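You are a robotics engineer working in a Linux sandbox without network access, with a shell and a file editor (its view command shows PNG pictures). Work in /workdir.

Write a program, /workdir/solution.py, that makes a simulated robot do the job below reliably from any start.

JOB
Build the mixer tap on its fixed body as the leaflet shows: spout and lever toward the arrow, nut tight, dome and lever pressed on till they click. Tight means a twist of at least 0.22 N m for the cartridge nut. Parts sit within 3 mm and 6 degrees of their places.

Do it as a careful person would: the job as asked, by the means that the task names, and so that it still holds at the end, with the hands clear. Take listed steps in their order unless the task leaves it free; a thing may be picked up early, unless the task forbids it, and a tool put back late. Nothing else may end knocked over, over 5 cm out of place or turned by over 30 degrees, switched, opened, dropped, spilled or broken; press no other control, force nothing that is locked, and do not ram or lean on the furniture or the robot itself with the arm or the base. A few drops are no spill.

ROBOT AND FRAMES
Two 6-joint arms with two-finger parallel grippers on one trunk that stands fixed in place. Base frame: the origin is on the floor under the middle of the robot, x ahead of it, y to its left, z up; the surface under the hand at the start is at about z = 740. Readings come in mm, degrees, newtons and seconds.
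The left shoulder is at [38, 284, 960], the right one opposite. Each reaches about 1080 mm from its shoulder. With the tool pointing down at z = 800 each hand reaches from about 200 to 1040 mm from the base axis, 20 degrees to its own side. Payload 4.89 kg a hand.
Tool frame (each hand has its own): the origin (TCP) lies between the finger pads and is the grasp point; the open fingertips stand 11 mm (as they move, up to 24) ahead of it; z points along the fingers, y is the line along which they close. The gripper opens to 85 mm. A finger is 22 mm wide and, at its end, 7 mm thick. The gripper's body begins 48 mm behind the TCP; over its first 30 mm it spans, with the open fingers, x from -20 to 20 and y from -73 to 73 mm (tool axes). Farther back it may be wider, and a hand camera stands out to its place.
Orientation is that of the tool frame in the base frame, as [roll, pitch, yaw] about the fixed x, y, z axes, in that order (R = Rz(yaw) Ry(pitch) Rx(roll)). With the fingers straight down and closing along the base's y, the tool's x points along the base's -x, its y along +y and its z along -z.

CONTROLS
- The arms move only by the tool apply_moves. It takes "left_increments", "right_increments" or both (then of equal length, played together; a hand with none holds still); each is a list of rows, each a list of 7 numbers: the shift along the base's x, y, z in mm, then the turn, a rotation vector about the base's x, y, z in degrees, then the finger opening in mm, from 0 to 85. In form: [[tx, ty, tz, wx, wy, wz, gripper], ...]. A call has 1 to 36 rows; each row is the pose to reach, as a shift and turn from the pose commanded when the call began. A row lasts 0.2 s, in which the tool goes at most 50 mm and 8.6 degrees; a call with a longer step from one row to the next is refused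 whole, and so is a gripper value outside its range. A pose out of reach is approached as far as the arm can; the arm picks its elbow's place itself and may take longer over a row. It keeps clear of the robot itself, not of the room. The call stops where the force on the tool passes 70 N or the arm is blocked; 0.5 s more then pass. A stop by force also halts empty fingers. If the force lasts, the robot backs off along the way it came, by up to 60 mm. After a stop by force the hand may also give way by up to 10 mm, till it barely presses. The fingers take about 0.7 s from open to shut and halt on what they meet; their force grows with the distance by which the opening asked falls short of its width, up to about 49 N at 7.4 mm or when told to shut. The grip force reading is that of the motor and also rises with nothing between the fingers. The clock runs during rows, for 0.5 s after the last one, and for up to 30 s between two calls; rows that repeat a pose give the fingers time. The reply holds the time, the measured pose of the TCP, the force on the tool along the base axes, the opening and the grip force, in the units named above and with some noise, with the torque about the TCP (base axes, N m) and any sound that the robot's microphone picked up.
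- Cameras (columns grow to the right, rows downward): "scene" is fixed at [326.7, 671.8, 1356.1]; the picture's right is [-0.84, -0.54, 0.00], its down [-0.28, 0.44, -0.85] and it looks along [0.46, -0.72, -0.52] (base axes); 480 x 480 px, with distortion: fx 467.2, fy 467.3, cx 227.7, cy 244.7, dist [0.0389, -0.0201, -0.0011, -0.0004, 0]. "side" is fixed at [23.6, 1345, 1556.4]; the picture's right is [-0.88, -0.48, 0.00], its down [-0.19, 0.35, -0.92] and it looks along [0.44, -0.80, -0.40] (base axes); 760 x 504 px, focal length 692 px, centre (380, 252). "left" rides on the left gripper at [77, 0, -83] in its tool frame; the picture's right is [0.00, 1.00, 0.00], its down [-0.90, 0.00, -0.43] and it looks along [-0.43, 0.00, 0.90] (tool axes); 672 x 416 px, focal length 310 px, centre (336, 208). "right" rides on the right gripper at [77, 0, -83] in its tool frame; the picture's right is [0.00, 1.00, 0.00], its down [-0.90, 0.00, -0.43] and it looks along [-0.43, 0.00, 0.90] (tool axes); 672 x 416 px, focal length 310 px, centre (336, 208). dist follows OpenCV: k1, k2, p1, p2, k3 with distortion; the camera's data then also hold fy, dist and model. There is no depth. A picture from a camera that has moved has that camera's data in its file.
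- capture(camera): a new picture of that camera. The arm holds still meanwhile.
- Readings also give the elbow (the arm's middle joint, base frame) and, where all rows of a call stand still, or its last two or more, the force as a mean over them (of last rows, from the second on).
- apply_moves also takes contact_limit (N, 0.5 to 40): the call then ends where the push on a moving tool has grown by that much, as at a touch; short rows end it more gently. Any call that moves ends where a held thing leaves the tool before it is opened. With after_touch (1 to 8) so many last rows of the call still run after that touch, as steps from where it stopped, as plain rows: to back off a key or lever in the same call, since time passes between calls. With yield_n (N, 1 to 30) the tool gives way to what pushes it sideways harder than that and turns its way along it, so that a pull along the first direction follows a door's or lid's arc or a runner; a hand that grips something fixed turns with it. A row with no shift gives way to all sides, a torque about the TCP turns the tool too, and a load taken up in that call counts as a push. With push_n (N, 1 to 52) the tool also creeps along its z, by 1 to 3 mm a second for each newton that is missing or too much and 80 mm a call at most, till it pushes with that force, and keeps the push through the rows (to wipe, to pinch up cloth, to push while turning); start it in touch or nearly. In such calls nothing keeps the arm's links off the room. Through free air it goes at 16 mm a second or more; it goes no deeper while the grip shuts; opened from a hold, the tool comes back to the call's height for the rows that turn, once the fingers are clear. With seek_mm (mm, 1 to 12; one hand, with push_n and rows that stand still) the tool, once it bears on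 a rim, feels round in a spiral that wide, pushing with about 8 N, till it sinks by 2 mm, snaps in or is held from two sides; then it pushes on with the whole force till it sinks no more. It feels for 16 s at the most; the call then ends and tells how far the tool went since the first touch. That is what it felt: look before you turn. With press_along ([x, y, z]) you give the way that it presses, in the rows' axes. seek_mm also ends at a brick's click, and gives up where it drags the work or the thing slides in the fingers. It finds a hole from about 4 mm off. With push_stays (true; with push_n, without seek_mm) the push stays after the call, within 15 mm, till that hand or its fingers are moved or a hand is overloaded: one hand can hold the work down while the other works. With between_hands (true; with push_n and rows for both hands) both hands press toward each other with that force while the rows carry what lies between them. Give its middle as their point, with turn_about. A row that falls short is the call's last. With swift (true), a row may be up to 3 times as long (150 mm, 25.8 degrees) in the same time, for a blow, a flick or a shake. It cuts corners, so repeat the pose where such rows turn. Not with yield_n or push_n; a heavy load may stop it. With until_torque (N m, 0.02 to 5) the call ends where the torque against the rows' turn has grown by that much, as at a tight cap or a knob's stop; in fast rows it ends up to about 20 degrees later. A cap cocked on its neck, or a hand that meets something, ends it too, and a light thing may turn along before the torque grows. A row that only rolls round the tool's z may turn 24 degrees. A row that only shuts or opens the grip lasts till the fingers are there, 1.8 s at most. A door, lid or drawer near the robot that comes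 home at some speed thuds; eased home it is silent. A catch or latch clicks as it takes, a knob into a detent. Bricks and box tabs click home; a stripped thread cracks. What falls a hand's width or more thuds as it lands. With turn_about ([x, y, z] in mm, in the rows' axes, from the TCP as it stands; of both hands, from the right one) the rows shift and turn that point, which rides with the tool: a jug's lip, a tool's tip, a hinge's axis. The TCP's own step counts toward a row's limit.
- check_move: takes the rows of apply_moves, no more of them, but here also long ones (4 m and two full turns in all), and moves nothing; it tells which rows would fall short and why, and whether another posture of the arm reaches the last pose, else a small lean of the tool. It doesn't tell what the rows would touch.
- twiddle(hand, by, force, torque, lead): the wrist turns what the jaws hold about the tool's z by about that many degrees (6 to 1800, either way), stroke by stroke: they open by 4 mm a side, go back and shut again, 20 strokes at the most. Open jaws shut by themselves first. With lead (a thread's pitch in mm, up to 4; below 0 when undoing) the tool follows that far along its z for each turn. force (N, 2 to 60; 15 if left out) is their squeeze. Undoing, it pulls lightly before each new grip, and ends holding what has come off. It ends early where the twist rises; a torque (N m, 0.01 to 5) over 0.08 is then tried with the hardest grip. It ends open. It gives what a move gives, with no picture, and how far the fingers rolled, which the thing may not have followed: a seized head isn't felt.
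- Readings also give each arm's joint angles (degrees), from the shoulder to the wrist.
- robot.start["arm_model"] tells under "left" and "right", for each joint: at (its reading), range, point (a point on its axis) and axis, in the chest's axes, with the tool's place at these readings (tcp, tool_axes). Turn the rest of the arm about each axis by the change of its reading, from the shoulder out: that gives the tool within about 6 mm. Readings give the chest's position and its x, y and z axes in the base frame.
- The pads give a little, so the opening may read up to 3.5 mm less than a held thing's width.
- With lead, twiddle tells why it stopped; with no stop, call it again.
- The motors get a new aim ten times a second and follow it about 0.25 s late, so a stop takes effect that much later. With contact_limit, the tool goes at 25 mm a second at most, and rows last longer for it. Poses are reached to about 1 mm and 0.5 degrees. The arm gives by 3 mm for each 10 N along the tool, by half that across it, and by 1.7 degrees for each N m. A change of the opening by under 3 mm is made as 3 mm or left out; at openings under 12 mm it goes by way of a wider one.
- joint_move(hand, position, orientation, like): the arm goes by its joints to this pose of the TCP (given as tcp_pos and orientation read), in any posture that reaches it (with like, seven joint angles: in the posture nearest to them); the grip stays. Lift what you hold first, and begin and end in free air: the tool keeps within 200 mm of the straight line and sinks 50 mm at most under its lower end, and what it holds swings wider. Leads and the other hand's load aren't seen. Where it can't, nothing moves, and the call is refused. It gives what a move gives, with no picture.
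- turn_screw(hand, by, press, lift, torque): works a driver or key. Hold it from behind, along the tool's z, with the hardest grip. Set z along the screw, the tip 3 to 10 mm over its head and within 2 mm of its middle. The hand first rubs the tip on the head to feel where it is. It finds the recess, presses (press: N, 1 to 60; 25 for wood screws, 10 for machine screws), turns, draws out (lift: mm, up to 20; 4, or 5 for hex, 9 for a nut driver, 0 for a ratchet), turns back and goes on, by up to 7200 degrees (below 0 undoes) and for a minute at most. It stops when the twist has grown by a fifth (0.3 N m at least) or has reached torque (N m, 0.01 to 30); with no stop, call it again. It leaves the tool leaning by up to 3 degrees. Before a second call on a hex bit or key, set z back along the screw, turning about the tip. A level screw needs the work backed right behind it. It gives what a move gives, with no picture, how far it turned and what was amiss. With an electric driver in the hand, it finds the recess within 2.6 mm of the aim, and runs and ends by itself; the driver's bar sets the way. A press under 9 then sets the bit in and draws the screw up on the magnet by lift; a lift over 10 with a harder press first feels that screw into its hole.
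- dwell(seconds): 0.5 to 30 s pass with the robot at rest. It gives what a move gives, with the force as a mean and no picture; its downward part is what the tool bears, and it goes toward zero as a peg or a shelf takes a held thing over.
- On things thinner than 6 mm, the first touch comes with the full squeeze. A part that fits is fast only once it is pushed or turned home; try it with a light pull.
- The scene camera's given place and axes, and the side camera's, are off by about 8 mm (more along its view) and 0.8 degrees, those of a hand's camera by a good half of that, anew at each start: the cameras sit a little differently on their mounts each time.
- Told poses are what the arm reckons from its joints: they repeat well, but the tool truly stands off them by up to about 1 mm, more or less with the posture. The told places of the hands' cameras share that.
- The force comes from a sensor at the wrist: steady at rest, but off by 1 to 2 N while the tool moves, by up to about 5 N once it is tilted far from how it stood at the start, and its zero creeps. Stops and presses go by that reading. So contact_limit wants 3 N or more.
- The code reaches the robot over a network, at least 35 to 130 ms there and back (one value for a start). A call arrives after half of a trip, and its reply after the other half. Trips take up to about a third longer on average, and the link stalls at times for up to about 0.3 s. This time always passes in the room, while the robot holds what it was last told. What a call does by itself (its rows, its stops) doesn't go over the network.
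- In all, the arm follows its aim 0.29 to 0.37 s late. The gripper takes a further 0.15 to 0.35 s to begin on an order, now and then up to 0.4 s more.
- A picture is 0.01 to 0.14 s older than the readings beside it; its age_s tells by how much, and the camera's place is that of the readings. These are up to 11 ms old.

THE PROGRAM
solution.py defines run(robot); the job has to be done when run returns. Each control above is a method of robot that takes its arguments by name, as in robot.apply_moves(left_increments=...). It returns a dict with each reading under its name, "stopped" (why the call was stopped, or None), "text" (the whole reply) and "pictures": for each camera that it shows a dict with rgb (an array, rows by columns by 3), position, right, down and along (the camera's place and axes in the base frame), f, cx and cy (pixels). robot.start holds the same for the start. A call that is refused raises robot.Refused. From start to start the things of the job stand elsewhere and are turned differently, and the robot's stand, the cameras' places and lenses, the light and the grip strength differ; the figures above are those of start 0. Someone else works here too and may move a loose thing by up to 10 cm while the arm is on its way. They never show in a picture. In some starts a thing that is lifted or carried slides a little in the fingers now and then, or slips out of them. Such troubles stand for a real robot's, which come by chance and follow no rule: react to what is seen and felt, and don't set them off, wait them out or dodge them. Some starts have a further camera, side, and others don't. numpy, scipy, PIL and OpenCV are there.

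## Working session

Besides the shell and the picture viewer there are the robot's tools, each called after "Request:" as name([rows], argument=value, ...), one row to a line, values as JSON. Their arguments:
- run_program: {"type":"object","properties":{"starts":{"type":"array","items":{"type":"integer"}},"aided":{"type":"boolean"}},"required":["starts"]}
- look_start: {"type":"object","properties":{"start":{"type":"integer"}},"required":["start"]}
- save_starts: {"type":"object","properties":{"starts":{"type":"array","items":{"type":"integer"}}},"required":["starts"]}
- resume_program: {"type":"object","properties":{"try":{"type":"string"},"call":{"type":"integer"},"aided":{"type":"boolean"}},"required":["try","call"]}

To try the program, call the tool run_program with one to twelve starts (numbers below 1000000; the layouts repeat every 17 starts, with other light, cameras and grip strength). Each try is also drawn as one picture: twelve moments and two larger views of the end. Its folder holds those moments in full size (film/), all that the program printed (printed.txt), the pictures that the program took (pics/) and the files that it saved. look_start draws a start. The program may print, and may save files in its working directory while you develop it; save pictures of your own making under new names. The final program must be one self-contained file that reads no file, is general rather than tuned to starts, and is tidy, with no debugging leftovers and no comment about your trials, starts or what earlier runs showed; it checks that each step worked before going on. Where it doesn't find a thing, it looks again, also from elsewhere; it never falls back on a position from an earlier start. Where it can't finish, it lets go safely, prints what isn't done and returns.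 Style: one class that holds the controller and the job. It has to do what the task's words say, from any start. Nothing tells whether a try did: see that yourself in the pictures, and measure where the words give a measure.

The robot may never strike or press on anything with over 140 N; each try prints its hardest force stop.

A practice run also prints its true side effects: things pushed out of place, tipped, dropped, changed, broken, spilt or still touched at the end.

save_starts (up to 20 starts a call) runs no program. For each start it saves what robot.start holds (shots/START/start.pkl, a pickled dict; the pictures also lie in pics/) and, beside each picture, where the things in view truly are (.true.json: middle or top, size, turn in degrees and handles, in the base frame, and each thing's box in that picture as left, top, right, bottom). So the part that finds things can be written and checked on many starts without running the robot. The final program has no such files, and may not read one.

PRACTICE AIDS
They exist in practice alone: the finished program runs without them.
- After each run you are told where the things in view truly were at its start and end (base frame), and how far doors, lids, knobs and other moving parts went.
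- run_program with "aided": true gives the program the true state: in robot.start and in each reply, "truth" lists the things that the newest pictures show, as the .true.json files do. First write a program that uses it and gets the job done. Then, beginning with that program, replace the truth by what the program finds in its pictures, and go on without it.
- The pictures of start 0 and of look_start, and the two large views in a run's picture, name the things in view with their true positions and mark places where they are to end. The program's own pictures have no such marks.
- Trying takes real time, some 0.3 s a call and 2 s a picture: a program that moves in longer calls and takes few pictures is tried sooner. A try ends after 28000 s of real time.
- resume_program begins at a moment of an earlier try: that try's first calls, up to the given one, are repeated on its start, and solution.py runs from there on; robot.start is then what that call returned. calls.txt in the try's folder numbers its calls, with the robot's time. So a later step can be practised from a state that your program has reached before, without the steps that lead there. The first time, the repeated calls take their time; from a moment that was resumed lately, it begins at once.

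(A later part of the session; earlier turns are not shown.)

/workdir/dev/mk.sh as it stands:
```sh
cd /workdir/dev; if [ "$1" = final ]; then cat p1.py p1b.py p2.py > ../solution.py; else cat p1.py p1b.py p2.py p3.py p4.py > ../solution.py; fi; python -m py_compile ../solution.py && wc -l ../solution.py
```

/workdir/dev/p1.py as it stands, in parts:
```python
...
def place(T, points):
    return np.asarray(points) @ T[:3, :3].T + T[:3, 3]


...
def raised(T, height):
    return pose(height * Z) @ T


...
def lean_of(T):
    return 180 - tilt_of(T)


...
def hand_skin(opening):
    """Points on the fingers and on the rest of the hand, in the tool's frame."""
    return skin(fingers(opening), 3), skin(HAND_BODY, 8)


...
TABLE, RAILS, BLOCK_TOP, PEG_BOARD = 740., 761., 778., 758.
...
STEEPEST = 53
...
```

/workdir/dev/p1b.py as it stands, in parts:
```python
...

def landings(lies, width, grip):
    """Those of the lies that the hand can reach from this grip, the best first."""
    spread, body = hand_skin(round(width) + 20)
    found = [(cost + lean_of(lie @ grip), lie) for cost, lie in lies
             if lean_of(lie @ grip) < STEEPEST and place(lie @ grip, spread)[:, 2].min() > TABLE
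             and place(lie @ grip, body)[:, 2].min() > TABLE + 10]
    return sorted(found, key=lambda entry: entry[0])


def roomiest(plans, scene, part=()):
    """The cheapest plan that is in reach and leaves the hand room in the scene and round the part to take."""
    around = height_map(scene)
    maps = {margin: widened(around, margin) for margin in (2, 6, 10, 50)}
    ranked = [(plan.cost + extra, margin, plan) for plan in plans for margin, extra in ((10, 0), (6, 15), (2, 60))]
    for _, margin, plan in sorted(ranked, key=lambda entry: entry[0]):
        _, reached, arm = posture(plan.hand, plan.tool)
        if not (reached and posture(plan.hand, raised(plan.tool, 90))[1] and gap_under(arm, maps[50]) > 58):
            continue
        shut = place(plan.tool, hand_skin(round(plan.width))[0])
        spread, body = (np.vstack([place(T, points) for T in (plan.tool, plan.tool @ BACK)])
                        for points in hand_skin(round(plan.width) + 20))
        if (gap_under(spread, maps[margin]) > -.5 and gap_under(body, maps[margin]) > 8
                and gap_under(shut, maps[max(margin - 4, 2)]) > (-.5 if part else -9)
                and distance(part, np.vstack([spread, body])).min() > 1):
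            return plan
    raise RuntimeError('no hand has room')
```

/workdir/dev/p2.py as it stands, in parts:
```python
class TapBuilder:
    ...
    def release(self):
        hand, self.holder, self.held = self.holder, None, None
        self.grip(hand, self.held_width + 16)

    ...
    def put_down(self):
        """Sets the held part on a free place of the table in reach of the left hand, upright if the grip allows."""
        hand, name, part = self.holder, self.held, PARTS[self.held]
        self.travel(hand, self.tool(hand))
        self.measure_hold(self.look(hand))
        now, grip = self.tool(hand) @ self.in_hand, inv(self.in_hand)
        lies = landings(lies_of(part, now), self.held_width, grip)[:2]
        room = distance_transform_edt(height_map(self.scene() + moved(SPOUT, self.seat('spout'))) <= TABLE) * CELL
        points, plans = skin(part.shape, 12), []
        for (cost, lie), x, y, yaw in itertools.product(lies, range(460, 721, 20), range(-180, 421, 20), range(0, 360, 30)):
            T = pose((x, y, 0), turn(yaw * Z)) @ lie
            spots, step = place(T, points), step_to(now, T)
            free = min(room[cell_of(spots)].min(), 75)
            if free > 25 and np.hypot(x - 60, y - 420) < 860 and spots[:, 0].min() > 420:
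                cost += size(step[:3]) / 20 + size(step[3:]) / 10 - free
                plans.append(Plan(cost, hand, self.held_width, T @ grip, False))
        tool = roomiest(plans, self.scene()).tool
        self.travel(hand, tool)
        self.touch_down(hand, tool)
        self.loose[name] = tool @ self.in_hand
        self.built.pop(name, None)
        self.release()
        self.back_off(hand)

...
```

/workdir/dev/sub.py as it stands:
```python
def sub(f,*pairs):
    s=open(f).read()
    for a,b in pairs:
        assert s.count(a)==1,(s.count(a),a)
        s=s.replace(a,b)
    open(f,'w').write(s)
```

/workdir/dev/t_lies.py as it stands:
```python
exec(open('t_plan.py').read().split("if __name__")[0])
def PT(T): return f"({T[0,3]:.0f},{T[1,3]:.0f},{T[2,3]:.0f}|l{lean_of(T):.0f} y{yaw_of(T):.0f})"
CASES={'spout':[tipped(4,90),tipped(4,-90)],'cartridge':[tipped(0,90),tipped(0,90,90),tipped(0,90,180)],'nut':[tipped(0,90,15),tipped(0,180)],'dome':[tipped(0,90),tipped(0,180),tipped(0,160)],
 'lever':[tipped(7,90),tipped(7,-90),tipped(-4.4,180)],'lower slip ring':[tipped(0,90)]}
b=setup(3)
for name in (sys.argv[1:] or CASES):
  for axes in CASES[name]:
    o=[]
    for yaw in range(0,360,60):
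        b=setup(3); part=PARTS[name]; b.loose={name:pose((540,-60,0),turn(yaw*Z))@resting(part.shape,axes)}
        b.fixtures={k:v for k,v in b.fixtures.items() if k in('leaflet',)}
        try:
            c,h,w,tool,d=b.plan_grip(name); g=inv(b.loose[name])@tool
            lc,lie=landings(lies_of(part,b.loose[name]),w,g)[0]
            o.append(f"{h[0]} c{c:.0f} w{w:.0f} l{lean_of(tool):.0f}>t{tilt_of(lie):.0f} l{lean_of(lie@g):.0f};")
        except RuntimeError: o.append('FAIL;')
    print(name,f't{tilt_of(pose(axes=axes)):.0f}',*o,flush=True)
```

```bash
cd /workdir/dev && cat > e2.py <<'EOF'
from sub import sub
s=open('p1b.py').read()
a=s.index('def landings('); b=s.index('def roomiest')
s=s[:a]+'''def landings(lies, width, grip):
    """Those of the lies that the hand can bring a part to from this grip, or all but, the best first."""
    spread, body = hand_skin(round(width) + 20)
    found = []
    for cost, lie in lies:
        tool = lie @ grip
        if lean_of(tool) < STEEPEST:
            short = max(0, TABLE - place(tool, spread)[:, 2].min(), TABLE + 10 - place(tool, body)[:, 2].min())
            found += [(cost + lean_of(tool) + 20 * short, raised(lie, short))] * int(short < 6)
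    return sorted(found, key=lambda entry: entry[0])


'''+s[b:]
s=s.replace('''            found += [(cost + lean_of(tool) + 20 * short, raised(lie, short))] * int(short < 6)
''','''            if short < 6:
                found.append((cost + lean_of(tool) + 20 * short, raised(lie, short)))
''')
open('p1b.py','w').write(s)
sub('p2.py',("""        self.loose[name] = tool @ self.in_hand
        self.built.pop(name, None)
        self.release()""","""        self.loose[name] = raised(tool, TABLE - place(tool @ self.in_hand, points)[:, 2].min()) @ self.in_hand
        self.built.pop(name, None)
        self.release()"""))
EOF
python e2.py && python t_lies.py lever nut && python t_plan.py && cat > p4.py <<'EOF'
TORTURE = {'spout': [('drop', 560, 100, 60, [0, 48, 0])], 'cartridge': [('drop', 560, 100, 60, [0, 40, 0])], 'lever': [('drop', 560, 250, 60, [0, 48, 0])]}
EOF
sh mk.sh
```

```text
lever t90 l c283 w44 l7>t38 l52; r c285 w44 l7>t38 l52; l c285 w44 l7>t38 l52; l c283 w44 l7>t38 l52; l c282 w44 l7>t38 l52; l c282 w44 l7>t38 l52;
lever t90 l c283 w44 l7>t38 l52; l c282 w44 l7>t38 l52; l c282 w44 l7>t38 l52; l c283 w44 l7>t38 l52; r c285 w44 l7>t38 l52; l c285 w44 l7>t38 l52;
lever t176 l c542 w44 l42>t90 l51; l c541 w44 l42>t90 l51; l c542 w44 l42>t90 l51; l c543 w44 l42>t90 l51; l c542 w44 l42>t90 l51; l c541 w44 l42>t90 l51;
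nut t90 l c162 w49 l42>t0 l48; r c164 w49 l42>t0 l48; l c164 w49 l42>t0 l48; l c162 w49 l42>t0 l48; l c161 w49 l42>t0 l48; l c161 w49 l42>t0 l48;
nut t180 l c520 w49 l40>t90 l50; l c520 w49 l40>t90 l50; l c520 w49 l40>t90 l50; l c520 w49 l40>t90 l50; l c520 w49 l40>t90 l50; l c520 w49 l48>t90 l42;
0 bas D c2 w57 y10 l0; low r c72 w53 y170 l0; spo D c9 w53 y-90 l0; upp r c72 w53 y-0 l0; car D c1 w9 y-90 l0; nut r c86 w49 y-165 l8; dom l c102 w56 y90 l16; lev D c1 w44 y-0 l0; 3s
1 bas D c1 w57 y170 l0; low D c2 w53 y180 l0; spo D c3 w53 y-90 l0; upp D c2 w53 y180 l0; car D c2 w9 y90 l0; nut D c0 w49 y165 l0; dom D c0 w56 y-30 l0; lev D c0 w44 y180 l0; 3s
2 bas D c2 w57 y10 l0; low D c2 w53 y0 l0; spo D c22 w53 y-90 l0; upp D c2 w53 y0 l0; car r c70 w36 y180 l0; nut D c0 w49 y-105 l0; dom D c0 w56 y15 l0; lev D c2 w44 y-0 l0; 3s
3 bas D c2 w57 y10 l0; low D c2 w53 y0 l0; spo D c22 w53 y-90 l0; upp D c2 w53 y0 l0; car r c70 w36 y150 l0; nut D c0 w49 y135 l0; dom r c86 w56 y75 l8; lev D c0 w44 y180 l0; 3s
4 bas D c2 w57 y170 l0; low D c2 w53 y180 l0; spo D c10 w53 y100 l0; upp D c2 w53 y180 l0; car l c86 w36 y-160 l8; nut D c4 w49 y-75 l0; dom D c0 w56 y135 l0; lev D c2 w44 y180 l0; 3s
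5 bas D c2 w57 y10 l0; low r c72 w53 y0 l0; spo D c6 w53 y90 l0; upp r c72 w53 y0 l0; car l c70 w36 y150 l0; nut r c70 w49 y-105 l0; dom l c86 w56 y-45 l8; lev D c0 w44 y180 l0; 3s
6 bas D c2 w57 y10 l0; low D c2 w53 y-0 l0; spo D c20 w53 y90 l0; upp r c72 w53 y-0 l0; car r c70 w9 y90 l0; nut r c70 w49 y-165 l0; dom r c70 w56 y-120 l0; lev l c88 w44 y180 l8; 3s
7 bas D c2 w57 y10 l0; low D c2 w53 y0 l0; spo D c21 w53 y-90 l0; upp r c72 w53 y0 l0; car D c1 w9 y-90 l0; nut D c0 w49 y-15 l0; dom r c70 w56 y30 l0; lev D c1 w44 y180 l0; 3s
8 bas D c1 w57 y10 l0; low D c2 w53 y-0 l0; spo D c19 w53 y-90 l0; upp D c2 w53 y-0 l0; car l c70 w36 y70 l0; nut r c70 w49 y15 l0; dom r c70 w56 y75 l0; lev D c2 w44 y0 l0; 3s
9 bas D c2 w57 y10 l0; low D c2 w53 y-0 l0; spo D c22 w53 y-90 l0; upp D c2 w53 y-0 l0; car l c170 w36 y0 l40; nut r c70 w49 y45 l0; dom D c0 w56 y45 l0; lev D c9 w44 y-30 l0; 5s
10 bas D c2 w57 y170 l0; low D c2 w53 y180 l0; spo D c15 w53 y-90 l0; upp D c2 w53 y180 l0; car D c1 w9 y180 l0; nut D c0 w49 y-75 l0; dom r c70 w56 y-60 l0; lev D c0 w44 y180 l0; 3s
11 bas D c1 w57 y10 l0; low D c1 w53 y10 l0; spo D c20 w53 y-90 l0; upp r c71 w53 y10 l0; car D c0 w9 y90 l0; nut D c0 w49 y-165 l0; dom r c70 w56 y180 l0; lev D c1 w44 y180 l0; 3s
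12 bas D c2 w57 y10 l0; low D c2 w53 y-0 l0; spo D c14 w53 y-90 l0; upp D c2 w53 y-0 l0; car r c70 w36 y150 l0; nut D c0 w49 y-105 l0; dom D c0 w56 y-60 l0; lev D c2 w44 y-0 l0; 3s
13 bas D c1 w57 y10 l0; low D c1 w53 y10 l0; spo D c5 w53 y-90 l0; upp D c2 w53 y0 l0; car D c1 w9 y-90 l0; nut D c4 w49 y165 l0; dom r c70 w56 y-90 l0; lev D c7 w44 y-20 l0; 3s
14 bas D c1 w57 y10 l0; low D c2 w53 y0 l0; spo D c4 w53 y-90 l0; upp r c72 w53 y0 l0; car l c102 w36 y-10 l16; nut l c87 w49 y165 l8; dom r c70 w56 y15 l0; lev l c124 w44 y-170 l24; 4s
15 bas D c1 w57 y170 l0; low D c1 w53 y170 l0; spo D c4 w53 y-90 l0; upp D c2 w53 y180 l0; car l c86 w36 y70 l8; nut r c70 w49 y-75 l0; dom r c119 w56 y60 l24; lev D c1 w44 y180 l0; 3s
16 bas D c2 w57 y10 l0; low D c2 w53 y-0 l0; spo D c26 w53 y-90 l0; upp D c2 w53 y-0 l0; car D c1 w9 y-90 l0; nut D c0 w49 y-135 l0; dom r c70 w56 y15 l0; lev D c1 w44 y180 l0; 3s
1390 ../solution.py
```

Request:
run_program(starts=[59,61])

```text
start 59: the program ran to its end; ended at 2062 s after 805 calls; force stops 0; side effects: none; picture: runs/024_start59/film.png
truly, at the start (base frame, mm): base ring middle [623.0, -25.0, 765.0], turned -65.0 degrees; slip ring middle [658.0, -102.0, 763.0], turned -65.0 degrees; slip ring middle [693.0, -180.0, 763.0], turned -65.0 degrees; swivel spout middle [670.0, 353.0, 768.0], turned -45.0 degrees; tap cartridge middle [868.0, 32.0, 775.0], turned 21.0 degrees; cartridge nut middle [799.0, -209.0, 748.0], turned -5.0 degrees; dome cover middle [860.0, -64.0, 754.0], turned -73.0 degrees; tap lever middle [868.0, 246.0, 759.0], turned -106.0 degrees; spout peg middle [760.0, 450.0, 775.0], turned -90.0 degrees; ring rest middle [658.0, -102.0, 750.0], turned -65.0 degrees
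truly, at the end (base frame, mm): base ring middle [725.0, 120.0, 782.0], turned -26.0 degrees; slip ring middle [725.0, 120.0, 788.0], turned -26.0 degrees; slip ring middle [725.0, 120.0, 842.0], turned 178.0 degrees; swivel spout middle [725.0, 200.0, 836.0], turned -90.0 degrees; tap cartridge middle [724.0, 119.0, 857.0], turned -90.0 degrees; cartridge nut middle [725.0, 120.0, 856.0], turned -113.0 degrees; dome cover middle [725.0, 120.0, 859.0], turned -178.0 degrees; tap lever middle [661.0, 268.0, 757.0], turned -144.0 degrees; spout peg middle [760.0, 450.0, 775.0], turned -90.0 degrees
TORTURE spout drop [560, 100, 60, [0, 48, 0]]
Trouble with the spout: the spout left the fingers.
TORTURE cartridge drop [560, 100, 60, [0, 40, 0]]
Trouble with the cartridge: tortured.
TORTURE lever drop [560, 250, 60, [0, 48, 0]]
Trouble with the lever: tortured.
Trouble with the lever: the lever left the fingers.
Trouble with the lever: no hand has room.
Trouble with the lever: no hand has room.
Trouble with the lever: no hand has room.
Trouble with the lever: no hand has room.
Trouble with the lever: no hand has room.
Not done: lever.
END t=2062 cpu=637 pics=229 troubles=9

start 61: the program ran to its end; ended at 1617 s after 667 calls; force stops 0; side effects: none; picture: runs/024_start61/film.png
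truly, at the start (base frame, mm): base ring middle [555.0, 61.0, 765.0], turned -101.0 degrees; slip ring middle [540.0, -23.0, 763.0], turned -101.0 degrees; slip ring middle [524.0, -106.0, 763.0], turned -101.0 degrees; swivel spout middle [704.0, 615.0, 776.0], turned 84.0 degrees; tap cartridge middle [741.0, 89.0, 775.0], turned -128.0 degrees; cartridge nut middle [723.0, -110.0, 748.0], turned 64.0 degrees; dome cover middle [879.0, -185.0, 754.0], turned 63.0 degrees; tap lever middle [723.0, 454.0, 759.0], turned -11.0 degrees; ring rest middle [540.0, -23.0, 750.0], turned -101.0 degrees
truly, at the end (base frame, mm): base ring middle [675.0, 220.0, 782.0], turned 180.0 degrees; slip ring middle [675.0, 220.0, 788.0], turned -170.0 degrees; slip ring middle [675.0, 220.0, 842.0], turned -171.0 degrees; swivel spout middle [676.0, 300.0, 836.0], turned -91.0 degrees; tap cartridge middle [674.0, 220.0, 857.0], turned -90.0 degrees; cartridge nut middle [675.0, 220.0, 856.0], turned -55.0 degrees; dome cover middle [675.0, 220.0, 859.0], turned -42.0 degrees; tap lever middle [675.0, 264.0, 894.0], turned -90.0 degrees; spout peg middle [688.0, 580.0, 775.0], turned -109.0 degrees
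TORTURE spout drop [560, 100, 60, [0, 48, 0]]
Trouble with the spout: tortured.
TORTURE cartridge drop [560, 100, 60, [0, 40, 0]]
Trouble with the cartridge: the cartridge left the fingers.
TORTURE lever drop [560, 250, 60, [0, 48, 0]]
Trouble with the lever: tortured.
Trouble with the lever: the lever is not where it was seen.
Trouble with the lever: the lever is not where it was seen.
The tap is built.
END t=1617 cpu=474 pics=176 troubles=5
```

```bash
cd /workdir/runs; grep -v "^   \(hold\|measure_tap\|lug\|force\|find_on_tap\|upright\)\|push_n" 024_start59/log.txt | cut -c1-260 | sed -n '18,400p' | grep -v "^   plan left c[0-9] " | head -190
```

```text
present ('lower slip ring',) [75] t=178 cpu=51
   lower True left -0.2 at (725.7,119.8,802.8|t0.1 y60.3)
   ON TAP lower slip ring dz 0.3 yaw -0.0
take ('spout',) [92] t=208 cpu=53
   plan left c20 w53 (721.5,301.8,801.6|l19.0 y45.5) direct=True
   track x1 pic[30] q0.61 d[-0.99 -0.19  0.22  0.2   0.07  0.25] -> (733.7,288.7,748.3|t18.8 y135.7)
   plan left c20 w53 (720.5,301.3,801.9|l18.8 y45.7) direct=True
   track x1 pic[31] q0.66 d[-0.07 -0.01  0.54  0.19  0.07  0.23] -> (733.6,288.7,748.8|t18.6 y135.9)
   shut w52.9 f41.3 F[-1.7, 0.7, -0.9]
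TORTURE spout drop [560, 100, 60, [0, 48, 0]]
   SLIP at [719.9, 301.8, 854.2]
   [102] left {} [719.9, 301.8, 854.2] F[-0.3, -0.2, -2.0] w43.3   stopped in row 7 (left hand): the held thing left the tool; the commanded p
Trouble with the spout: the spout left the fingers.
map_table () [103] t=228 cpu=54
   fallen ['spout'] 0.24(732.4,292.5,794.0|t169.3 y135.4) 0.22(990.9,35.8,765.4|t82.3 y76.9) 0.20(927.9,44.0,780.3|t90.8 y95.1)
   body (725.1,119.6,778.0|t0.0 y90.2) upper slip ring(693.2,-179.4,761.0|t0.0 y0.0) nut(798.9,-209.1,740.0|t0.0 y23.6) dome(860.6,-64.3,740.0|t0.0 y-0.0) spout(744.7,280.1,747.9|t18.9 y134.8) lever(855.7,203.7,740.0|t0.0 y73.0) cartridge(867.5,33.8,740.0|t0.0
take ('spout',) [146] t=317 cpu=175
   plan left c19 w53 (731.9,293.2,801.5|l18.9 y44.7) direct=True
   track x1 pic[49] q0.55 d[-0.02 -0.5   0.14  0.03  0.01  0.28] -> (744.6,279.6,748.1|t18.9 y135.0)
   plan left c19 w53 (731.8,292.6,801.6|l18.9 y45.0) direct=True
   track x1 pic[50] q0.67 d[-0.91  0.05  0.81  0.34  0.05  0.24] -> (743.7,279.6,748.9|t18.6 y135.2)
   shut w52.9 f41.8 F[-0.5, 0.5, -0.8]
present ('spout',) [157] t=368 cpu=176
   [166] left {'contact_limit': 5} [724.4, 120.4, 848.4] F[-1.3, -0.7, -3.5] w52.9   stopped in row 17 (left hand): the force on the tool changed by as much as 
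   lower True left 0.7 at (724.9,119.3,790.7|t0.2 y89.7)
   ON TAP spout dz -0.0 yaw -0.9
take ('upper slip ring',) [177] t=410 cpu=185
   track x1 pic[55] q0.78 d[ 1.05 -0.59 -0.   -0.   -0.   -0.  ] -> (694.3,-179.9,761.0|t0.0 y0.0)
   track x1 pic[56] q0.69 d[ 0.34  0.19 -0.01 -0.01 -0.    0.  ] -> (694.6,-179.8,761.0|t0.0 y0.0)
   shut w53.6 f26.7 F[-0.1, -0.6, -0.5]
present ('upper slip ring',) [187] t=433 cpu=187
   [195] left {'contact_limit': 5} [722.8, 120.1, 870.1] F[0.2, 0.0, -0.3] w52.9   stopped in row 18 (left hand): the force on the tool changed by as much as 
   lower False left 7.7 at (724.9,118.8,857.4|t0.3 y-109.8)
present ('upper slip ring',) [198] t=462 cpu=199
   [206] left {'contact_limit': 5} [722.8, 120.5, 869.7] F[0.2, -0.5, -0.3] w52.9   stopped in row 18 (left hand): the force on the tool changed by as much as 
   [211] left {'contact_limit': 5} [723.9, 120.4, 865.2] F[-0.3, 0.0, -0.9] w52.9   stopped in row 3 (left hand): the force on the tool changed by as much as w
   lower True left -0.4 at (724.4,119.6,849.8|t0.7 y-109.5)
   ON TAP upper slip ring dz 0.7 yaw 0.0
   plan left c70 w36 (867.5,33.8,777.0|l0.0 y50.1) direct=False
take ('cartridge',) [221] t=502 cpu=207
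   plan left c70 w36 (867.5,33.8,777.0|l0.0 y50.1) direct=False
   track x6 pic[64] q0.70 d[ 0.45 -0.14 -0.    0.    0.    1.59] -> (868.0,33.7,740.0|t0.0 y-83.3)
   plan left c70 w36 (868.0,33.7,777.0|l0.0 y46.7) direct=False
   plan left c70 w36 (868.0,33.7,777.0|l0.0 y46.7) direct=False
   track x1 pic[65] q0.68 d[-0.08 -0.43 -0.    0.    0.   12.63] -> (867.9,33.3,740.0|t0.0 y-70.6)
   shut w34.8 f44.3 F[-0.3, -0.3, -0.7]
put_down () [231] t=521 cpu=209
   [237] left {'contact_limit': 4} [559.9, 102.1, 777.5] F[0.0, 0.0, -0.1] w34.8   stopped in row 9 (left hand): the force on the tool changed by as much as w
   down (560.1,101.3,812.0|l0.3 y69.7) (479.7,-449.6,1030.0|l0.5 y-0.2) cartridge(560.0,100.0,740.0|t0.0 y-60.0)
take ('cartridge',) [239] t=540 cpu=211
   track x6 pic[67] q0.71 d[ 0.26  0.75 -0.   -0.   -0.   -0.16] -> (560.3,100.7,740.0|t0.0 y-60.2)
   track x1 pic[68, 69, 70, 71] q0.69 d[-0.09  0.33  0.   -0.01  0.    1.32] -> (560.2,101.1,740.0|t0.0 y-58.8)
   track x1 pic[72] q0.74 d[ 0.36 -0.09 -0.   -0.   -0.01 -1.09] -> (560.5,101.0,740.0|t0.0 y-59.9)
   shut w9.2 f45.1 F[-0.5, 0.1, -1.2]
TORTURE cartridge drop [560, 100, 60, [0, 40, 0]]
Trouble with the cartridge: tortured.
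map_table () [264] t=592 cpu=214
   fallen ['cartridge'] 0.62(544.8,98.6,756.6|t81.9 y-92.0) 0.52(544.5,98.5,755.8|t81.3 y-92.0) 0.41(544.4,98.4,755.6|t80.8 y-92.0)
   body (725.4,119.6,778.0|t0.0 y90.2) nut(799.2,-209.0,740.0|t0.0 y25.6) dome(860.6,-64.1,740.0|t0.0 y0.0) lever(855.6,203.7,740.0|t0.0 y73.7) cartridge(544.8,98.6,756.6|t81.9 y-92.0) ['base ring', 'lower slip ring', 'spout', 'upper slip ring']
   plan left c154 w36 (506.9,99.6,769.1|l49.9 y176.5) direct=False
take ('cartridge',) [308] t=684 cpu=254
   plan left c154 w36 (506.9,99.6,769.1|l49.9 y176.5) direct=False
   track x6 pic[90] q0.72 d[-0.65  0.16 -0.05  0.   -0.02 -0.28] -> (544.2,98.8,756.5|t81.9 y-92.2)
   plan left c154 w36 (506.3,99.9,769.1|l49.9 y176.2) direct=False
   plan left c154 w36 (506.3,99.9,769.1|l49.9 y176.2) direct=False
   track x1 pic[91] q0.65 d[ 0.69  0.21 -0.08 -0.   -0.08  0.11] -> (544.9,99.0,756.4|t81.9 y-92.1)
   shut w34.8 f43.4 F[-0.7, 0.0, -3.5]
put_down () [318] t=734 cpu=256
   [325] left {'contact_limit': 4} [507.5, 80.9, 779.7] F[0.6, -1.4, 0.9] w34.8   stopped in row 9 (left hand): the force on the tool changed by as much as w
   down (526.7,79.6,809.1|l32.1 y179.6) (480.3,-449.6,1029.8|l0.2 y-0.0) cartridge(500.0,80.0,740.0|t0.0 y-90.0)
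take ('cartridge',) [327] t=754 cpu=258
   track x6 pic[93] q0.68 d[ 0.26  0.46 -0.    0.   -0.    4.08] -> (500.3,80.5,740.0|t0.0 y-85.9)
   track x1 pic[94, 95, 96, 97] q0.68 d[-0.2  -0.35 -0.   -0.    0.    2.29] -> (500.1,80.1,740.0|t0.0 y-83.6)
   track x1 pic[98] q0.73 d[ 0.34  0.24 -0.    0.    0.   -0.31] -> (500.4,80.3,740.0|t0.0 y-173.9)
   shut w9.2 f45.8 F[0.1, 0.0, -0.5]
present ('cartridge',) [348] t=802 cpu=261
   lower True left -0.0 at (725.4,119.1,841.0|t0.2 y179.9)
   ON TAP cartridge dz -0.5 yaw -0.4
   plan right c71 w49 (799.2,-209.0,763.6|l0.0 y130.6) direct=False
take ('nut',) [372] t=849 cpu=263
   plan right c71 w49 (799.2,-209.0,763.6|l0.0 y130.6) direct=False
   track x6 pic[103] q0.77 d[-0.22 -0.1  -0.   -0.   -0.   -0.65] -> (798.9,-209.1,740.0|t0.0 y-5.0)
   plan right c71 w49 (798.9,-209.1,763.6|l0.0 y130.0) direct=False
   track x1 pic[104] q0.74 d[-0.02  0.06 -0.01 -0.   -0.    0.18] -> (798.9,-209.0,740.0|t0.0 y-4.8)
   shut w49.2 f39.6 F[0.0, 0.0, 0.5]
put_down () [384] t=876 cpu=265
   [390] right {'contact_limit': 4} [521.1, -179.7, 764.1] F[0.5, 0.1, 0.8] w49.2   stopped in row 9 (right hand): the force on the tool changed by as much as 
   down (480.0,479.6,1030.1|l0.1 y0.1) (519.9,-179.8,798.4|l0.3 y134.7) nut(520.0,-180.0,740.0|t0.0 y-0.0)
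take ('nut',) [392] t=894 cpu=267
   track x6 pic[106] q0.78 d[ 2.16  0.08 -0.   -0.   -0.    0.7 ] -> (522.2,-179.9,740.0|t0.0 y0.7)
   track x1 pic[107] q0.75 d[ 0.05 -0.05 -0.   -0.    0.   -0.41] -> (522.2,-180.0,740.0|t0.0 y0.3)
   shut w49.2 f40.5 F[-0.3, -0.5, -0.6]
present ('nut',) [405] t=924 cpu=269
   lower True left -0.3 at (724.9,119.2,853.7|t0.3 y-106.1)
tighten () [416] t=946 cpu=270
   [418] left {'hand': 'left', 'by': 900, 'force': 20, 'torque': 0.35, 'lead': 1.5} [725.1, 120.0, 875.6] F[0.1, 0.0, -0.6] w73.3  900.0 
   [419] left {'hand': 'left', 'by': 900, 'force': 20, 'torque': 0.35, 'lead': 1.5} [725.2, 120.1, 873.8] F[-0.4, 0.2, -0.3] w73.3  531.0 the twist at the wrist rose to the torque asked for
   ON TAP nut dz -0.6 yaw -6.4
   plan right c70 w56 (860.6,-64.1,762.8|l0.0 y105.0) direct=False
take ('dome',) [425] t=1076 cpu=271
   plan right c70 w56 (860.6,-64.1,762.8|l0.0 y105.0) direct=False
   track x1 pic[112] q0.68 d[-1.09  0.7  -0.   -0.    0.    0.  ] -> (859.5,-63.4,740.0|t0.0 y0.0)
   plan right c70 w56 (859.5,-63.4,762.8|l0.0 y105.0) direct=False
   track x1 pic[113] q0.70 d[ 0.17  0.25 -0.01 -0.01  0.    0.01] -> (859.7,-63.1,740.0|t0.0 y0.0)
   shut w55.1 f36.8 F[0.3, -0.1, 1.5]
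put_down () [437] t=1103 cpu=273
   [443] right {'contact_limit': 4} [521.3, -160.5, 763.8] F[0.3, 0.2, 1.5] w55.1   stopped in row 9 (right hand): the force on the tool changed by as much as 
   down (480.3,479.9,1030.0|l0.3 y-0.1) (520.5,-160.0,798.1|l0.0 y105.2) dome(520.0,-160.0,740.0|t0.0 y0.0)
take ('dome',) [445] t=1123 cpu=275
   track x1 pic[115] q0.78 d[ 1.86 -0.76 -0.01  0.    0.    0.  ] -> (521.9,-160.8,740.0|t0.0 y0.0)
   track x1 pic[116] q0.73 d[ 0.14 -0.16 -0.01 -0.01 -0.    0.01] -> (522.0,-160.9,740.0|t0.0 y0.0)
   shut w55.1 f35.9 F[-0.3, 0.0, -0.5]
present ('dome',) [458] t=1152 cpu=277
   lower True left 0.1 at (725.7,119.9,846.1|t0.2 y-105.2)
press_on ('dome',) [470] t=1180 cpu=283
   [477] left {'contact_limit': 4} [724.5, 120.5, 896.9] F[-0.7, 0.3, 0.4] w30.0   stopped in row 10 (left hand): the force on the tool changed by as much as 
   ON TAP dome dz 1.0 yaw -0.0
take ('lever',) [484] t=1204 cpu=284
   track x1 pic[121] q0.75 d[ 0.49  0.46 -0.    0.    0.   -0.04] -> (856.1,204.1,740.0|t0.0 y73.7)
   track x1 pic[122] q0.71 d[-0.2 -0.1 -0.  -0.   0.  -0.1] -> (855.9,204.0,740.0|t0.0 y73.6)
   shut w43.7 f40.9 F[-0.7, -0.4, 0.1]
TORTURE lever drop [560, 250, 60, [0, 48, 0]]
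Trouble with the lever: tortured.
map_table () [498] t=1234 cpu=286
   fallen ['lever'] 0.59(582.2,264.8,761.6|t90.2 y88.3) 0.51(582.2,264.8,761.5|t90.2 y88.3) 0.42(992.5,41.2,770.5|t133.7 y77.0)
   body (725.2,119.7,778.0|t0.0 y90.2) lever(582.2,264.8,761.6|t90.2 y88.3) ['base ring', 'lower slip ring', 'spout', 'upper slip ring', 'cartridge', 'nut', 'dome']
   plan left c449 w43.6 (586.3,266.9,777.4|l8.2 y-1.7) direct=False
take ('lever',) [544] t=1329 cpu=357
   plan left c449 w43.6 (586.3,266.9,777.4|l8.2 y-1.7) direct=False
   track x1 pic[140] q0.51 d[-0.03 -0.34 -0.04  0.02 -0.06 -0.11] -> (582.1,264.4,761.5|t90.2 y88.2)
   plan right c283 w43.6 (586.3,266.6,777.4|l8.2 y178.2) direct=False
   track x1 pic[141] q0.45 d[-0.9   0.65 -0.18 -0.02  0.05 -0.05] -> (581.2,265.1,761.3|t90.2 y88.1)
   shut w43.7 f39.2 F[0.3, -0.3, 1.5]
put_down () [560] t=1395 cpu=358
   SLIP at [545.4, 260.6, 823.2]
   [564] right {} [545.4, 260.6, 823.2] F[2.4, -1.7, 1.3] w34.0   stopped in row 8 (right hand): the held thing left the tool; the commanded 
Trouble with the lever: the lever left the fingers.
map_table () [565] t=1409 cpu=365
   fallen ['lever'] 0.54(636.8,227.6,760.2|t86.6 y36.8) 0.47(993.4,38.6,768.1|t132.8 y81.6) 0.40(987.8,200.3,773.4|t131.2 y77.1)
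   body (725.2,119.7,778.0|t0.0 y90.2) lever(636.8,227.6,760.2|t86.6 y36.8) ['base ring', 'lower slip ring', 'spout', 'upper slip ring', 'cartridge', 'nut', 'dome']
swing (np.float64(-50.0),) [611] t=1503 cpu=432
take ('lever',) [618] t=1552 cpu=433
Trouble with the lever: no hand has room.
map_table () [618] t=1552 cpu=433
   fallen ['lever'] 0.57(637.1,227.1,761.1|t89.5 y35.6) 0.48(637.0,227.0,761.1|t89.3 y35.5) 0.42(983.0,46.4,782.7|t160.6 y-76.7)
   body (725.2,119.7,778.0|t0.0 y90.2) lever(637.1,227.1,761.1|t89.5 y35.6) ['base ring', 'lower slip ring', 'spout', 'upper slip ring', 'cartridge', 'nut', 'dome']
take ('lever',) [662] t=1645 cpu=510
Trouble with the lever: no hand has room.
map_table () [662] t=1645 cpu=510
   fallen ['lever'] 0.56(637.0,227.2,760.5|t88.8 y36.9) 0.44(979.6,45.5,782.4|t158.5 y-73.9) 0.43(989.7,-18.7,772.9|t134.0 y78.5)
   body (725.2,119.7,778.0|t0.0 y90.2) lever(637.0,227.2,760.5|t88.8 y36.9) ['base ring', 'lower slip ring', 'spout', 'upper slip ring', 'cartridge', 'nut', 'dome']
take ('lever',) [704] t=1762 cpu=549
Trouble with the lever: no hand has room.
map_table () [704] t=1762 cpu=550
   fallen ['lever'] 0.59(637.3,227.2,761.0|t89.3 y36.6) 0.49(637.1,227.0,761.0|t89.1 y35.8) 0.43(991.9,12.3,771.3|t135.1 y75.7)
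   body (725.2,119.7,778.0|t0.0 y90.2) lever(637.3,227.2,761.0|t89.3 y36.6) ['base ring', 'lower slip ring', 'spout', 'upper slip ring', 'cartridge', 'nut', 'dome']
take ('lever',) [746] t=1879 cpu=592
Trouble with the lever: no hand has room.
map_table () [746] t=1879 cpu=592
   fallen ['lever'] 0.58(637.0,227.1,760.9|t89.4 y36.4) 0.43(636.7,227.0,760.9|t89.1 y34.4) 0.40(982.5,45.8,783.1|t160.4 y-76.1)
   body (725.2,119.7,778.0|t0.0 y90.2) lever(637.0,227.1,760.9|t89.4 y36.4) ['base ring', 'lower slip ring', 'spout', 'upper slip ring', 'cartridge', 'nut', 'dome']
take ('lever',) [788] t=1996 cpu=636
Trouble with the lever: no hand has room.
   ON TAP spout dz 0.0 yaw 0.4
swing (0,) [790] t=2029 cpu=636
   ON TAP spout dz -0.0 yaw -0.2
Not done: lever.
END t=2062 cpu=637 pics=229 troubles=9
```

View /workdir/runs/024_start59/film.png

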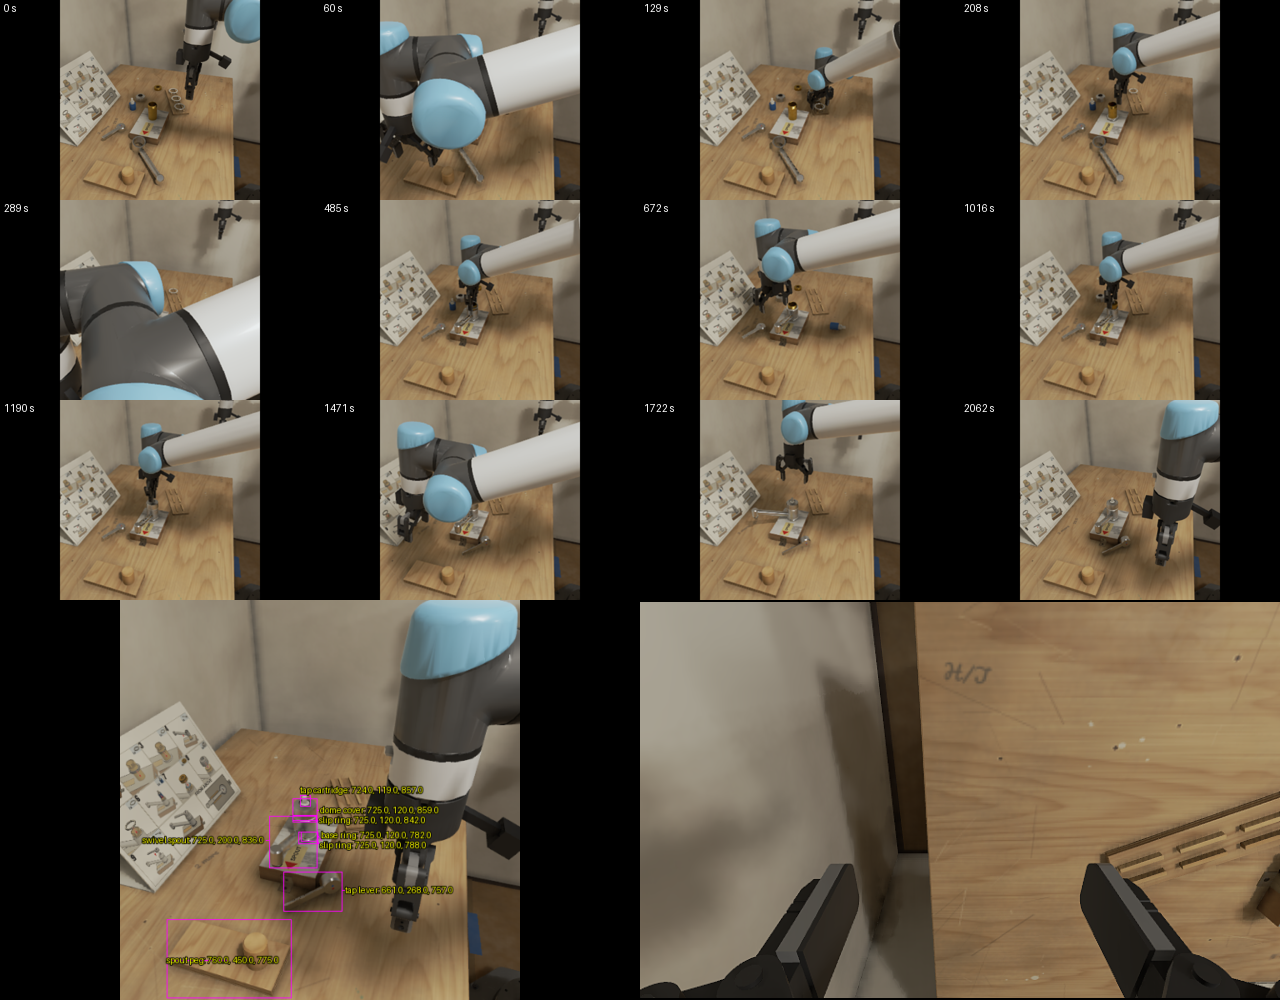

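```bash
cd /workdir/runs && grep -v "^   \(hold\|measure_tap\|lug\|force\|find_on_tap\|upright\)\|push_n" 024_start61/log.txt | cut -c1-230 | awk '/TORTURE spout/{f=1} f' | awk '/take \(.upper/{g=1} /TORTURE cart/{g=0} /take \(.nut/{g=1} /TORTURE lever/{g=0} !g' | uniq | head -120; grep -B1 -A12 "present ('upper" 024_start59/log.txt | cut -c1-200 | head -30
```

```text
TORTURE spout drop [560, 100, 60, [0, 48, 0]]
Trouble with the spout: tortured.
map_table () [110] t=242 cpu=55
   fallen ['spout'] 0.60(587.8,92.1,750.8|t25.6 y99.3) 0.49(587.9,92.0,750.5|t25.3 y99.2) 0.31(591.3,97.1,744.5|t16.5 y97.0)
   body (676.2,219.6,778.0|t0.0 y89.8) nut(722.8,-109.8,740.0|t0.0 y4.8) upper slip ring(522.8,-106.2,761.0|t0.0 y-0.0) dome(879.2,-184.2,740.0|t0.0 y-0.0) lever(767.6,444.8,740.0|t0.0 y168.7) spout(587.8,92.1,750.8|t25.6 y99.3) c
take ('spout',) [154] t=331 cpu=180
   plan left c32 w53 (602.1,111.9,801.8|l25.6 y13.5) direct=True
   track x1 pic[49] q0.53 d[-0.07  0.18  0.2   0.22 -0.1  -0.07] -> (587.7,92.3,751.0|t25.4 y99.2)
   plan left c31 w53 (602.0,111.9,802.1|l25.4 y13.5) direct=True
   track x1 pic[50] q0.56 d[-0.21  0.26  0.73  0.35 -0.21  0.7 ] -> (587.5,92.5,751.7|t24.9 y99.8)
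   shut w54.0 f38.7 F[0.1, -0.4, -0.3]
present ('spout',) [165] t=380 cpu=181
   [174] left {'contact_limit': 5} [676.3, 220.0, 871.8] F[-1.1, 0.0, -3.3] w54.0   stopped in row 11 (left hand): the force on the tool changed by as much as 
   [178] left {'contact_limit': 5} [676.1, 219.8, 847.2] F[-0.8, -0.1, -2.5] w54.0   stopped in row 7 (left hand): the force on the tool changed by as much as w
   [184] left {'contact_limit': 5} [675.9, 219.7, 846.7] F[-0.8, -0.3, -1.5] w54.0   stopped in row 2 (left hand): the force on the tool changed by as much as w
   lower True left 1.2 at (675.4,219.1,791.2|t0.1 y89.7)
   ON TAP spout dz -0.0 yaw -0.2
   plan left c1 w53 (522.8,-106.2,778.4|l0.0 y80.0) direct=True
TORTURE cartridge drop [560, 100, 60, [0, 40, 0]]
   SLIP at [690.9, 93.2, 871.9]
   [243] left {} [690.9, 93.2, 871.9] F[0.0, -0.3, -0.1] w0.0   stopped in row 5 (left hand): the held thing left the tool; the commanded p
Trouble with the cartridge: the cartridge left the fingers.
map_table () [244] t=525 cpu=198
   fallen ['cartridge'] 0.58(640.3,18.7,756.8|t89.9 y-132.5) 0.42(641.8,17.5,756.8|t90.2 y-132.5) 0.35(640.8,18.5,755.0|t81.5 y-132.7)
   body (676.5,219.6,778.0|t0.0 y89.8) nut(722.8,-109.6,740.0|t0.0 y4.9) dome(879.6,-184.2,740.0|t0.0 y-0.0) lever(767.7,445.3,740.0|t0.0 y168.6) cartridge(640.3,18.7,756.8|t89.9 y-132.5) ['base ring', 'lower slip ring', 'spout', 
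   plan left c164 w36 (613.2,44.7,769.8|l42.1 y-38.8) direct=False
take ('cartridge',) [288] t=613 cpu=239
   plan left c164 w36 (613.2,44.7,769.8|l42.1 y-38.8) direct=False
   track x6 pic[84] q0.66 d[ 2.59 -1.62  0.09  0.05  0.05  0.38] -> (642.9,17.1,756.9|t89.8 y-132.0)
   plan right c162 w36 (615.3,44.2,767.0|l50.4 y148.5) direct=False
   track x1 pic[85] q0.75 d[-2.37  1.96  0.02  0.03 -0.   -0.03] -> (640.5,19.0,756.9|t89.8 y-132.0)
   shut w37.9 f39.0 F[0.8, 0.1, 0.4]
put_down () [305] t=680 cpu=241
   [312] right {'contact_limit': 4} [706.6, 12.5, 779.7] F[-0.4, -0.8, 2.6] w37.9   stopped in row 9 (right hand): the force on the tool changed by as much as 
   down (480.5,479.7,1029.8|l0.1 y-0.3) (723.8,-2.2,806.1|l39.9 y140.2) cartridge(700.0,20.0,740.0|t0.0 y-120.0)
take ('cartridge',) [314] t=700 cpu=244
   plan left c1 w9 (700.0,20.0,817.8|l0.0 y60.0) direct=True
   track x6 pic[87] q0.70 d[ 2.09 -1.28 -0.   -0.   -0.   -4.44] -> (702.1,18.7,740.0|t0.0 y-124.4)
   plan left c1 w9 (702.1,18.7,817.8|l0.0 y55.6) direct=True
   track x1 pic[88, 89, 90, 91] q0.66 d[-0.11 -0.15  0.   -0.   -0.   -0.58] -> (702.0,18.6,740.0|t0.0 y-125.0)
   plan left c1 w9 (702.0,18.6,817.8|l0.0 y55.0) direct=True
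   track x1 pic[92] q0.66 d[ 0.3   0.19  0.   -0.   -0.   -0.09] -> (702.3,18.8,740.0|t0.0 y-125.1)
   shut w9.2 f38.9 F[0.0, 0.3, 0.3]
present ('cartridge',) [336] t=749 cpu=247
   lower True left 0.1 at (676.0,219.3,841.1|t0.1 y179.6)
   ON TAP cartridge dz 0.8 yaw 0.3
   plan left c0 w49 (722.8,-109.6,763.6|l0.0 y109.9) direct=True
TORTURE lever drop [560, 250, 60, [0, 48, 0]]
   [460] left {} [578.8, 250.2, 902.1] F[1.4, 1.6, 0.9] w59.5 thud  
Trouble with the lever: tortured.
map_table () [462] t=1110 cpu=263
   fallen ['lever'] 0.54(527.5,288.2,760.8|t90.9 y66.7) 0.44(528.1,288.3,760.9|t89.0 y65.3) 0.39(922.0,258.8,766.9|t121.3 y80.7)
   body (676.5,219.7,778.0|t0.0 y89.8) lever(527.5,288.2,760.8|t90.9 y66.7) ['base ring', 'lower slip ring', 'spout', 'upper slip ring', 'cartridge', 'nut', 'dome']
   plan left c281 w43.6 (532.2,288.3,776.7|l7.0 y156.6) direct=False
take ('lever',) [508] t=1203 cpu=327
   plan left c281 w43.6 (532.2,288.3,776.7|l7.0 y156.6) direct=False
   track x1 pic[131] q0.47 d[-0.37 -0.1  -0.01 -0.04 -0.03  0.43] -> (527.2,288.1,760.8|t90.9 y67.2)
   plan left c281 w43.6 (531.8,288.2,776.7|l7.0 y157.1) direct=False
   track x1 pic[132] q0.52 d[-0.65  0.04  0.13 -0.01 -0.13  0.19] -> (526.5,288.1,761.0|t90.8 y67.3)
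   shut w43.9 f37.8 F[-0.3, 0.8, 0.2]
put_down () [520] t=1257 cpu=328
   [528] left {'contact_limit': 4} [484.0, 211.9, 765.1] F[-3.0, 2.1, 0.6] w43.9   stopped in row 10 (left hand): the force on the tool changed by as much as 
   down (460.4,198.1,785.7|l52.2 y-150.5) (480.3,-450.1,1030.5|l0.3 y-0.1) lever(493.3,216.1,753.7|t38.0 y120.0)
take ('lever',) [530] t=1286 cpu=332
   plan left c128 w43.6 (507.8,224.3,775.2|l27.4 y69.5) direct=False
   track x1 pic[134] q0.17 d[-0.26 -0.38 -0.    0.   -0.    0.42] -> (493.1,215.8,753.7|t38.0 y120.4)
Trouble with the lever: the lever is not where it was seen.
map_table () [538] t=1304 cpu=333
   fallen ['lever'] 0.80(480.8,221.2,740.3|t0.1 y105.3) 0.70(480.9,221.2,740.4|t0.6 y105.4) 0.66(480.8,221.3,740.3|t0.4 y105.1)
   body (676.5,219.7,778.0|t0.0 y89.8) lever(480.7,221.1,740.0|t0.0 y105.2) ['base ring', 'lower slip ring', 'spout', 'upper slip ring', 'cartridge', 'nut', 'dome']
   plan left c2 w43.6 (480.7,221.1,765.0|l0.0 y-74.8) direct=True
take ('lever',) [581] t=1391 cpu=408
   plan left c2 w43.6 (480.7,221.1,765.0|l0.0 y-74.8) direct=True
   track x1 pic[152] q0.15 d[-0.92  0.72 -0.   -0.   -0.   -0.53] -> (479.8,221.9,740.0|t0.0 y104.7)
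Trouble with the lever: the lever is not where it was seen.
map_table () [585] t=1428 cpu=409
   fallen ['lever'] 0.72(517.9,172.7,740.0|t1.7 y101.1) 0.59(518.1,172.5,740.2|t1.8 y101.4) 0.47(517.2,173.8,740.1|t5.7 y101.4)
   body (676.5,219.7,778.0|t0.0 y89.8) lever(517.5,172.5,740.0|t0.0 y101.6) ['base ring', 'lower slip ring', 'spout', 'upper slip ring', 'cartridge', 'nut', 'dome']
   plan left c1 w43.6 (517.5,172.5,765.0|l0.0 y-78.4) direct=True
take ('lever',) [628] t=1516 cpu=469
   plan left c1 w43.6 (517.5,172.5,765.0|l0.0 y-78.4) direct=True
   track x1 pic[170] q0.62 d[ 0.18 -0.41  0.    0.    0.   -0.08] -> (517.7,172.1,740.0|t0.0 y101.5)
   plan left c1 w43.6 (517.7,172.1,765.0|l0.0 y-78.5) direct=True
   track x1 pic[171] q0.69 d[-0.31 -0.5   0.01  0.    0.   -0.02] -> (517.4,171.6,740.0|t0.0 y101.5)
   shut w43.6 f32.6 F[-0.6, 0.1, 0.7]
present ('lever',) [638] t=1564 cpu=471
   [647] left {'contact_limit': 5} [675.5, 219.2, 901.9] F[-1.0, 0.0, 0.3] w43.6   stopped in row 20 (left hand): the force on the tool changed by as much as 
   lower True left 0.9 at (676.4,218.8,876.4|t0.3 y89.8)
press_on ('lever',) [649] t=1584 cpu=473
   [656] left {'contact_limit': 4} [676.4, 219.5, 925.9] F[-0.6, 0.3, 1.3] w13.9   stopped in row 7 (left hand): the force on the tool changed by as much as w
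   ON TAP lever dz 1.7 yaw 0.5
   ON TAP spout dz -0.0 yaw -0.2
The tap is built.
END t=1617 cpu=474 pics=176 troubles=5
   shut w53.6 f26.7 F[-0.1, -0.6, -0.5]
present ('upper slip ring',) [187] t=433 cpu=187
   hold x28 pic[57] stiff q0.29 d[ 0.77  0.59  0.12 -0.    0.    0.  ] best q0.57 d[ 1.12 -0.16 -0.25 -0.   -1.75 -0.2 ] -> (-2.3,-0.2,12.9|l1.7 y109.8)
   measure_tap x1 pic[57] q0.66 d[-0.1  -0.01  0.   -0.   -0.   -0.  ] -> (725.3,119.4,778.0|t0.0 y90.2)
   hold x28 pic[58] stiff q0.58 d[ 0.21 -0.02 -0.29 -0.   -0.   -0.22] best q0.63 d[-1.01  0.05  0.41 -0.01  3.17  0.41] -> (-2.1,-0.2,12.6|l1.7 y109.6)
   measure_tap x1 pic[57, 58] q0.60 d[ 0.03 -0.    0.   -0.   -0.   -0.  ] -> (725.3,119.4,778.0|t0.0 y90.2)
   force [ 0.2  0.3 -0.7] z 891.6
   [195] left {'contact_limit': 5} [722.8, 120.1, 870.1] F[0.2, 0.0, -0.3] w52.9   stopped in row 18 (left hand): the force on the tool changed by as much as 
   force [-0.3  0.5  3.6] z 869.8
   hold x2 pic[59] stiff q0.63 d[ 0.38 -0.21 -0.41  0.   -0.    0.22] best q0.63 d[ 0.38 -0.21 -0.41  0.   -0.    0.22] -> (-1.7,-0.4,12.2|l1.7 y109.8)
   lower False left 7.7 at (724.9,118.8,857.4|t0.3 y-109.8)
present ('upper slip ring',) [198] t=462 cpu=199
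   hold x2 pic[60] stiff q0.65 d[ 0.28  0.16 -0.43 -0.   -0.   -0.15] best q0.65 d[ 0.28  0.16 -0.43 -0.   -0.   -0.15] -> (-1.5,-0.2,11.8|l1.7 y109.6)
   measure_tap x1 pic[60] q0.68 d[ 0.01  0.17 -0.   -0.   -0.   -0.  ] -> (725.4,119.6,778.0|t0.0 y90.2)
   hold x2 pic[61] stiff q0.67 d[ 0.2  -0.   -0.23 -0.   -0.   -0.09] best q0.67 d[ 0.2  -0.   -0.23 -0.   -0.   -0.09] -> (-1.3,-0.2,11.5|l1.7 y109.6)
   measure_tap x1 pic[60, 61] q0.60 d[-0.01 -0.   -0.   -0.   -0.   -0.  ] -> (725.4,119.6,778.0|t0.0 y90.2)
   force [-0.1  0.3 -0.7] z 890.7
   [206] left {'contact_limit': 5} [722.8, 120.5, 869.7] F[0.2, -0.5, -0.3] w52.9   stopped in row 18 (left hand): the force on the tool changed by as much as 
   force [ 0.2 -2.2  4.9] z 869.6
   [211] left {'contact_limit': 5} [723.9, 120.4, 865.2] F[-0.3, 0.0, -0.9] w52.9   stopped in row 3 (left hand): the force on the tool changed by as much as w
   force [ 2.2 -0.4  0. ] z 862.1
   hold x28 pic[62] stiff q0.55 d[ 1.88  0.31  0.2  -0.    0.   -0.04] best q0.62 d[-0.66 -0.26 -0.2  -0.01 -2.86  0.67] -> (0.6,0.1,11.7|l1.7 y109.5)
   lower True left -0.4 at (724.4,119.6,849.8|t0.7 y-109.5)
   find_on_tap x2 pic[63] q0.71 d[ 0.   -0.    0.67  0.    0.    0.  ] -> (725.4,119.6,840.7|t0.0 y-109.5)
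```

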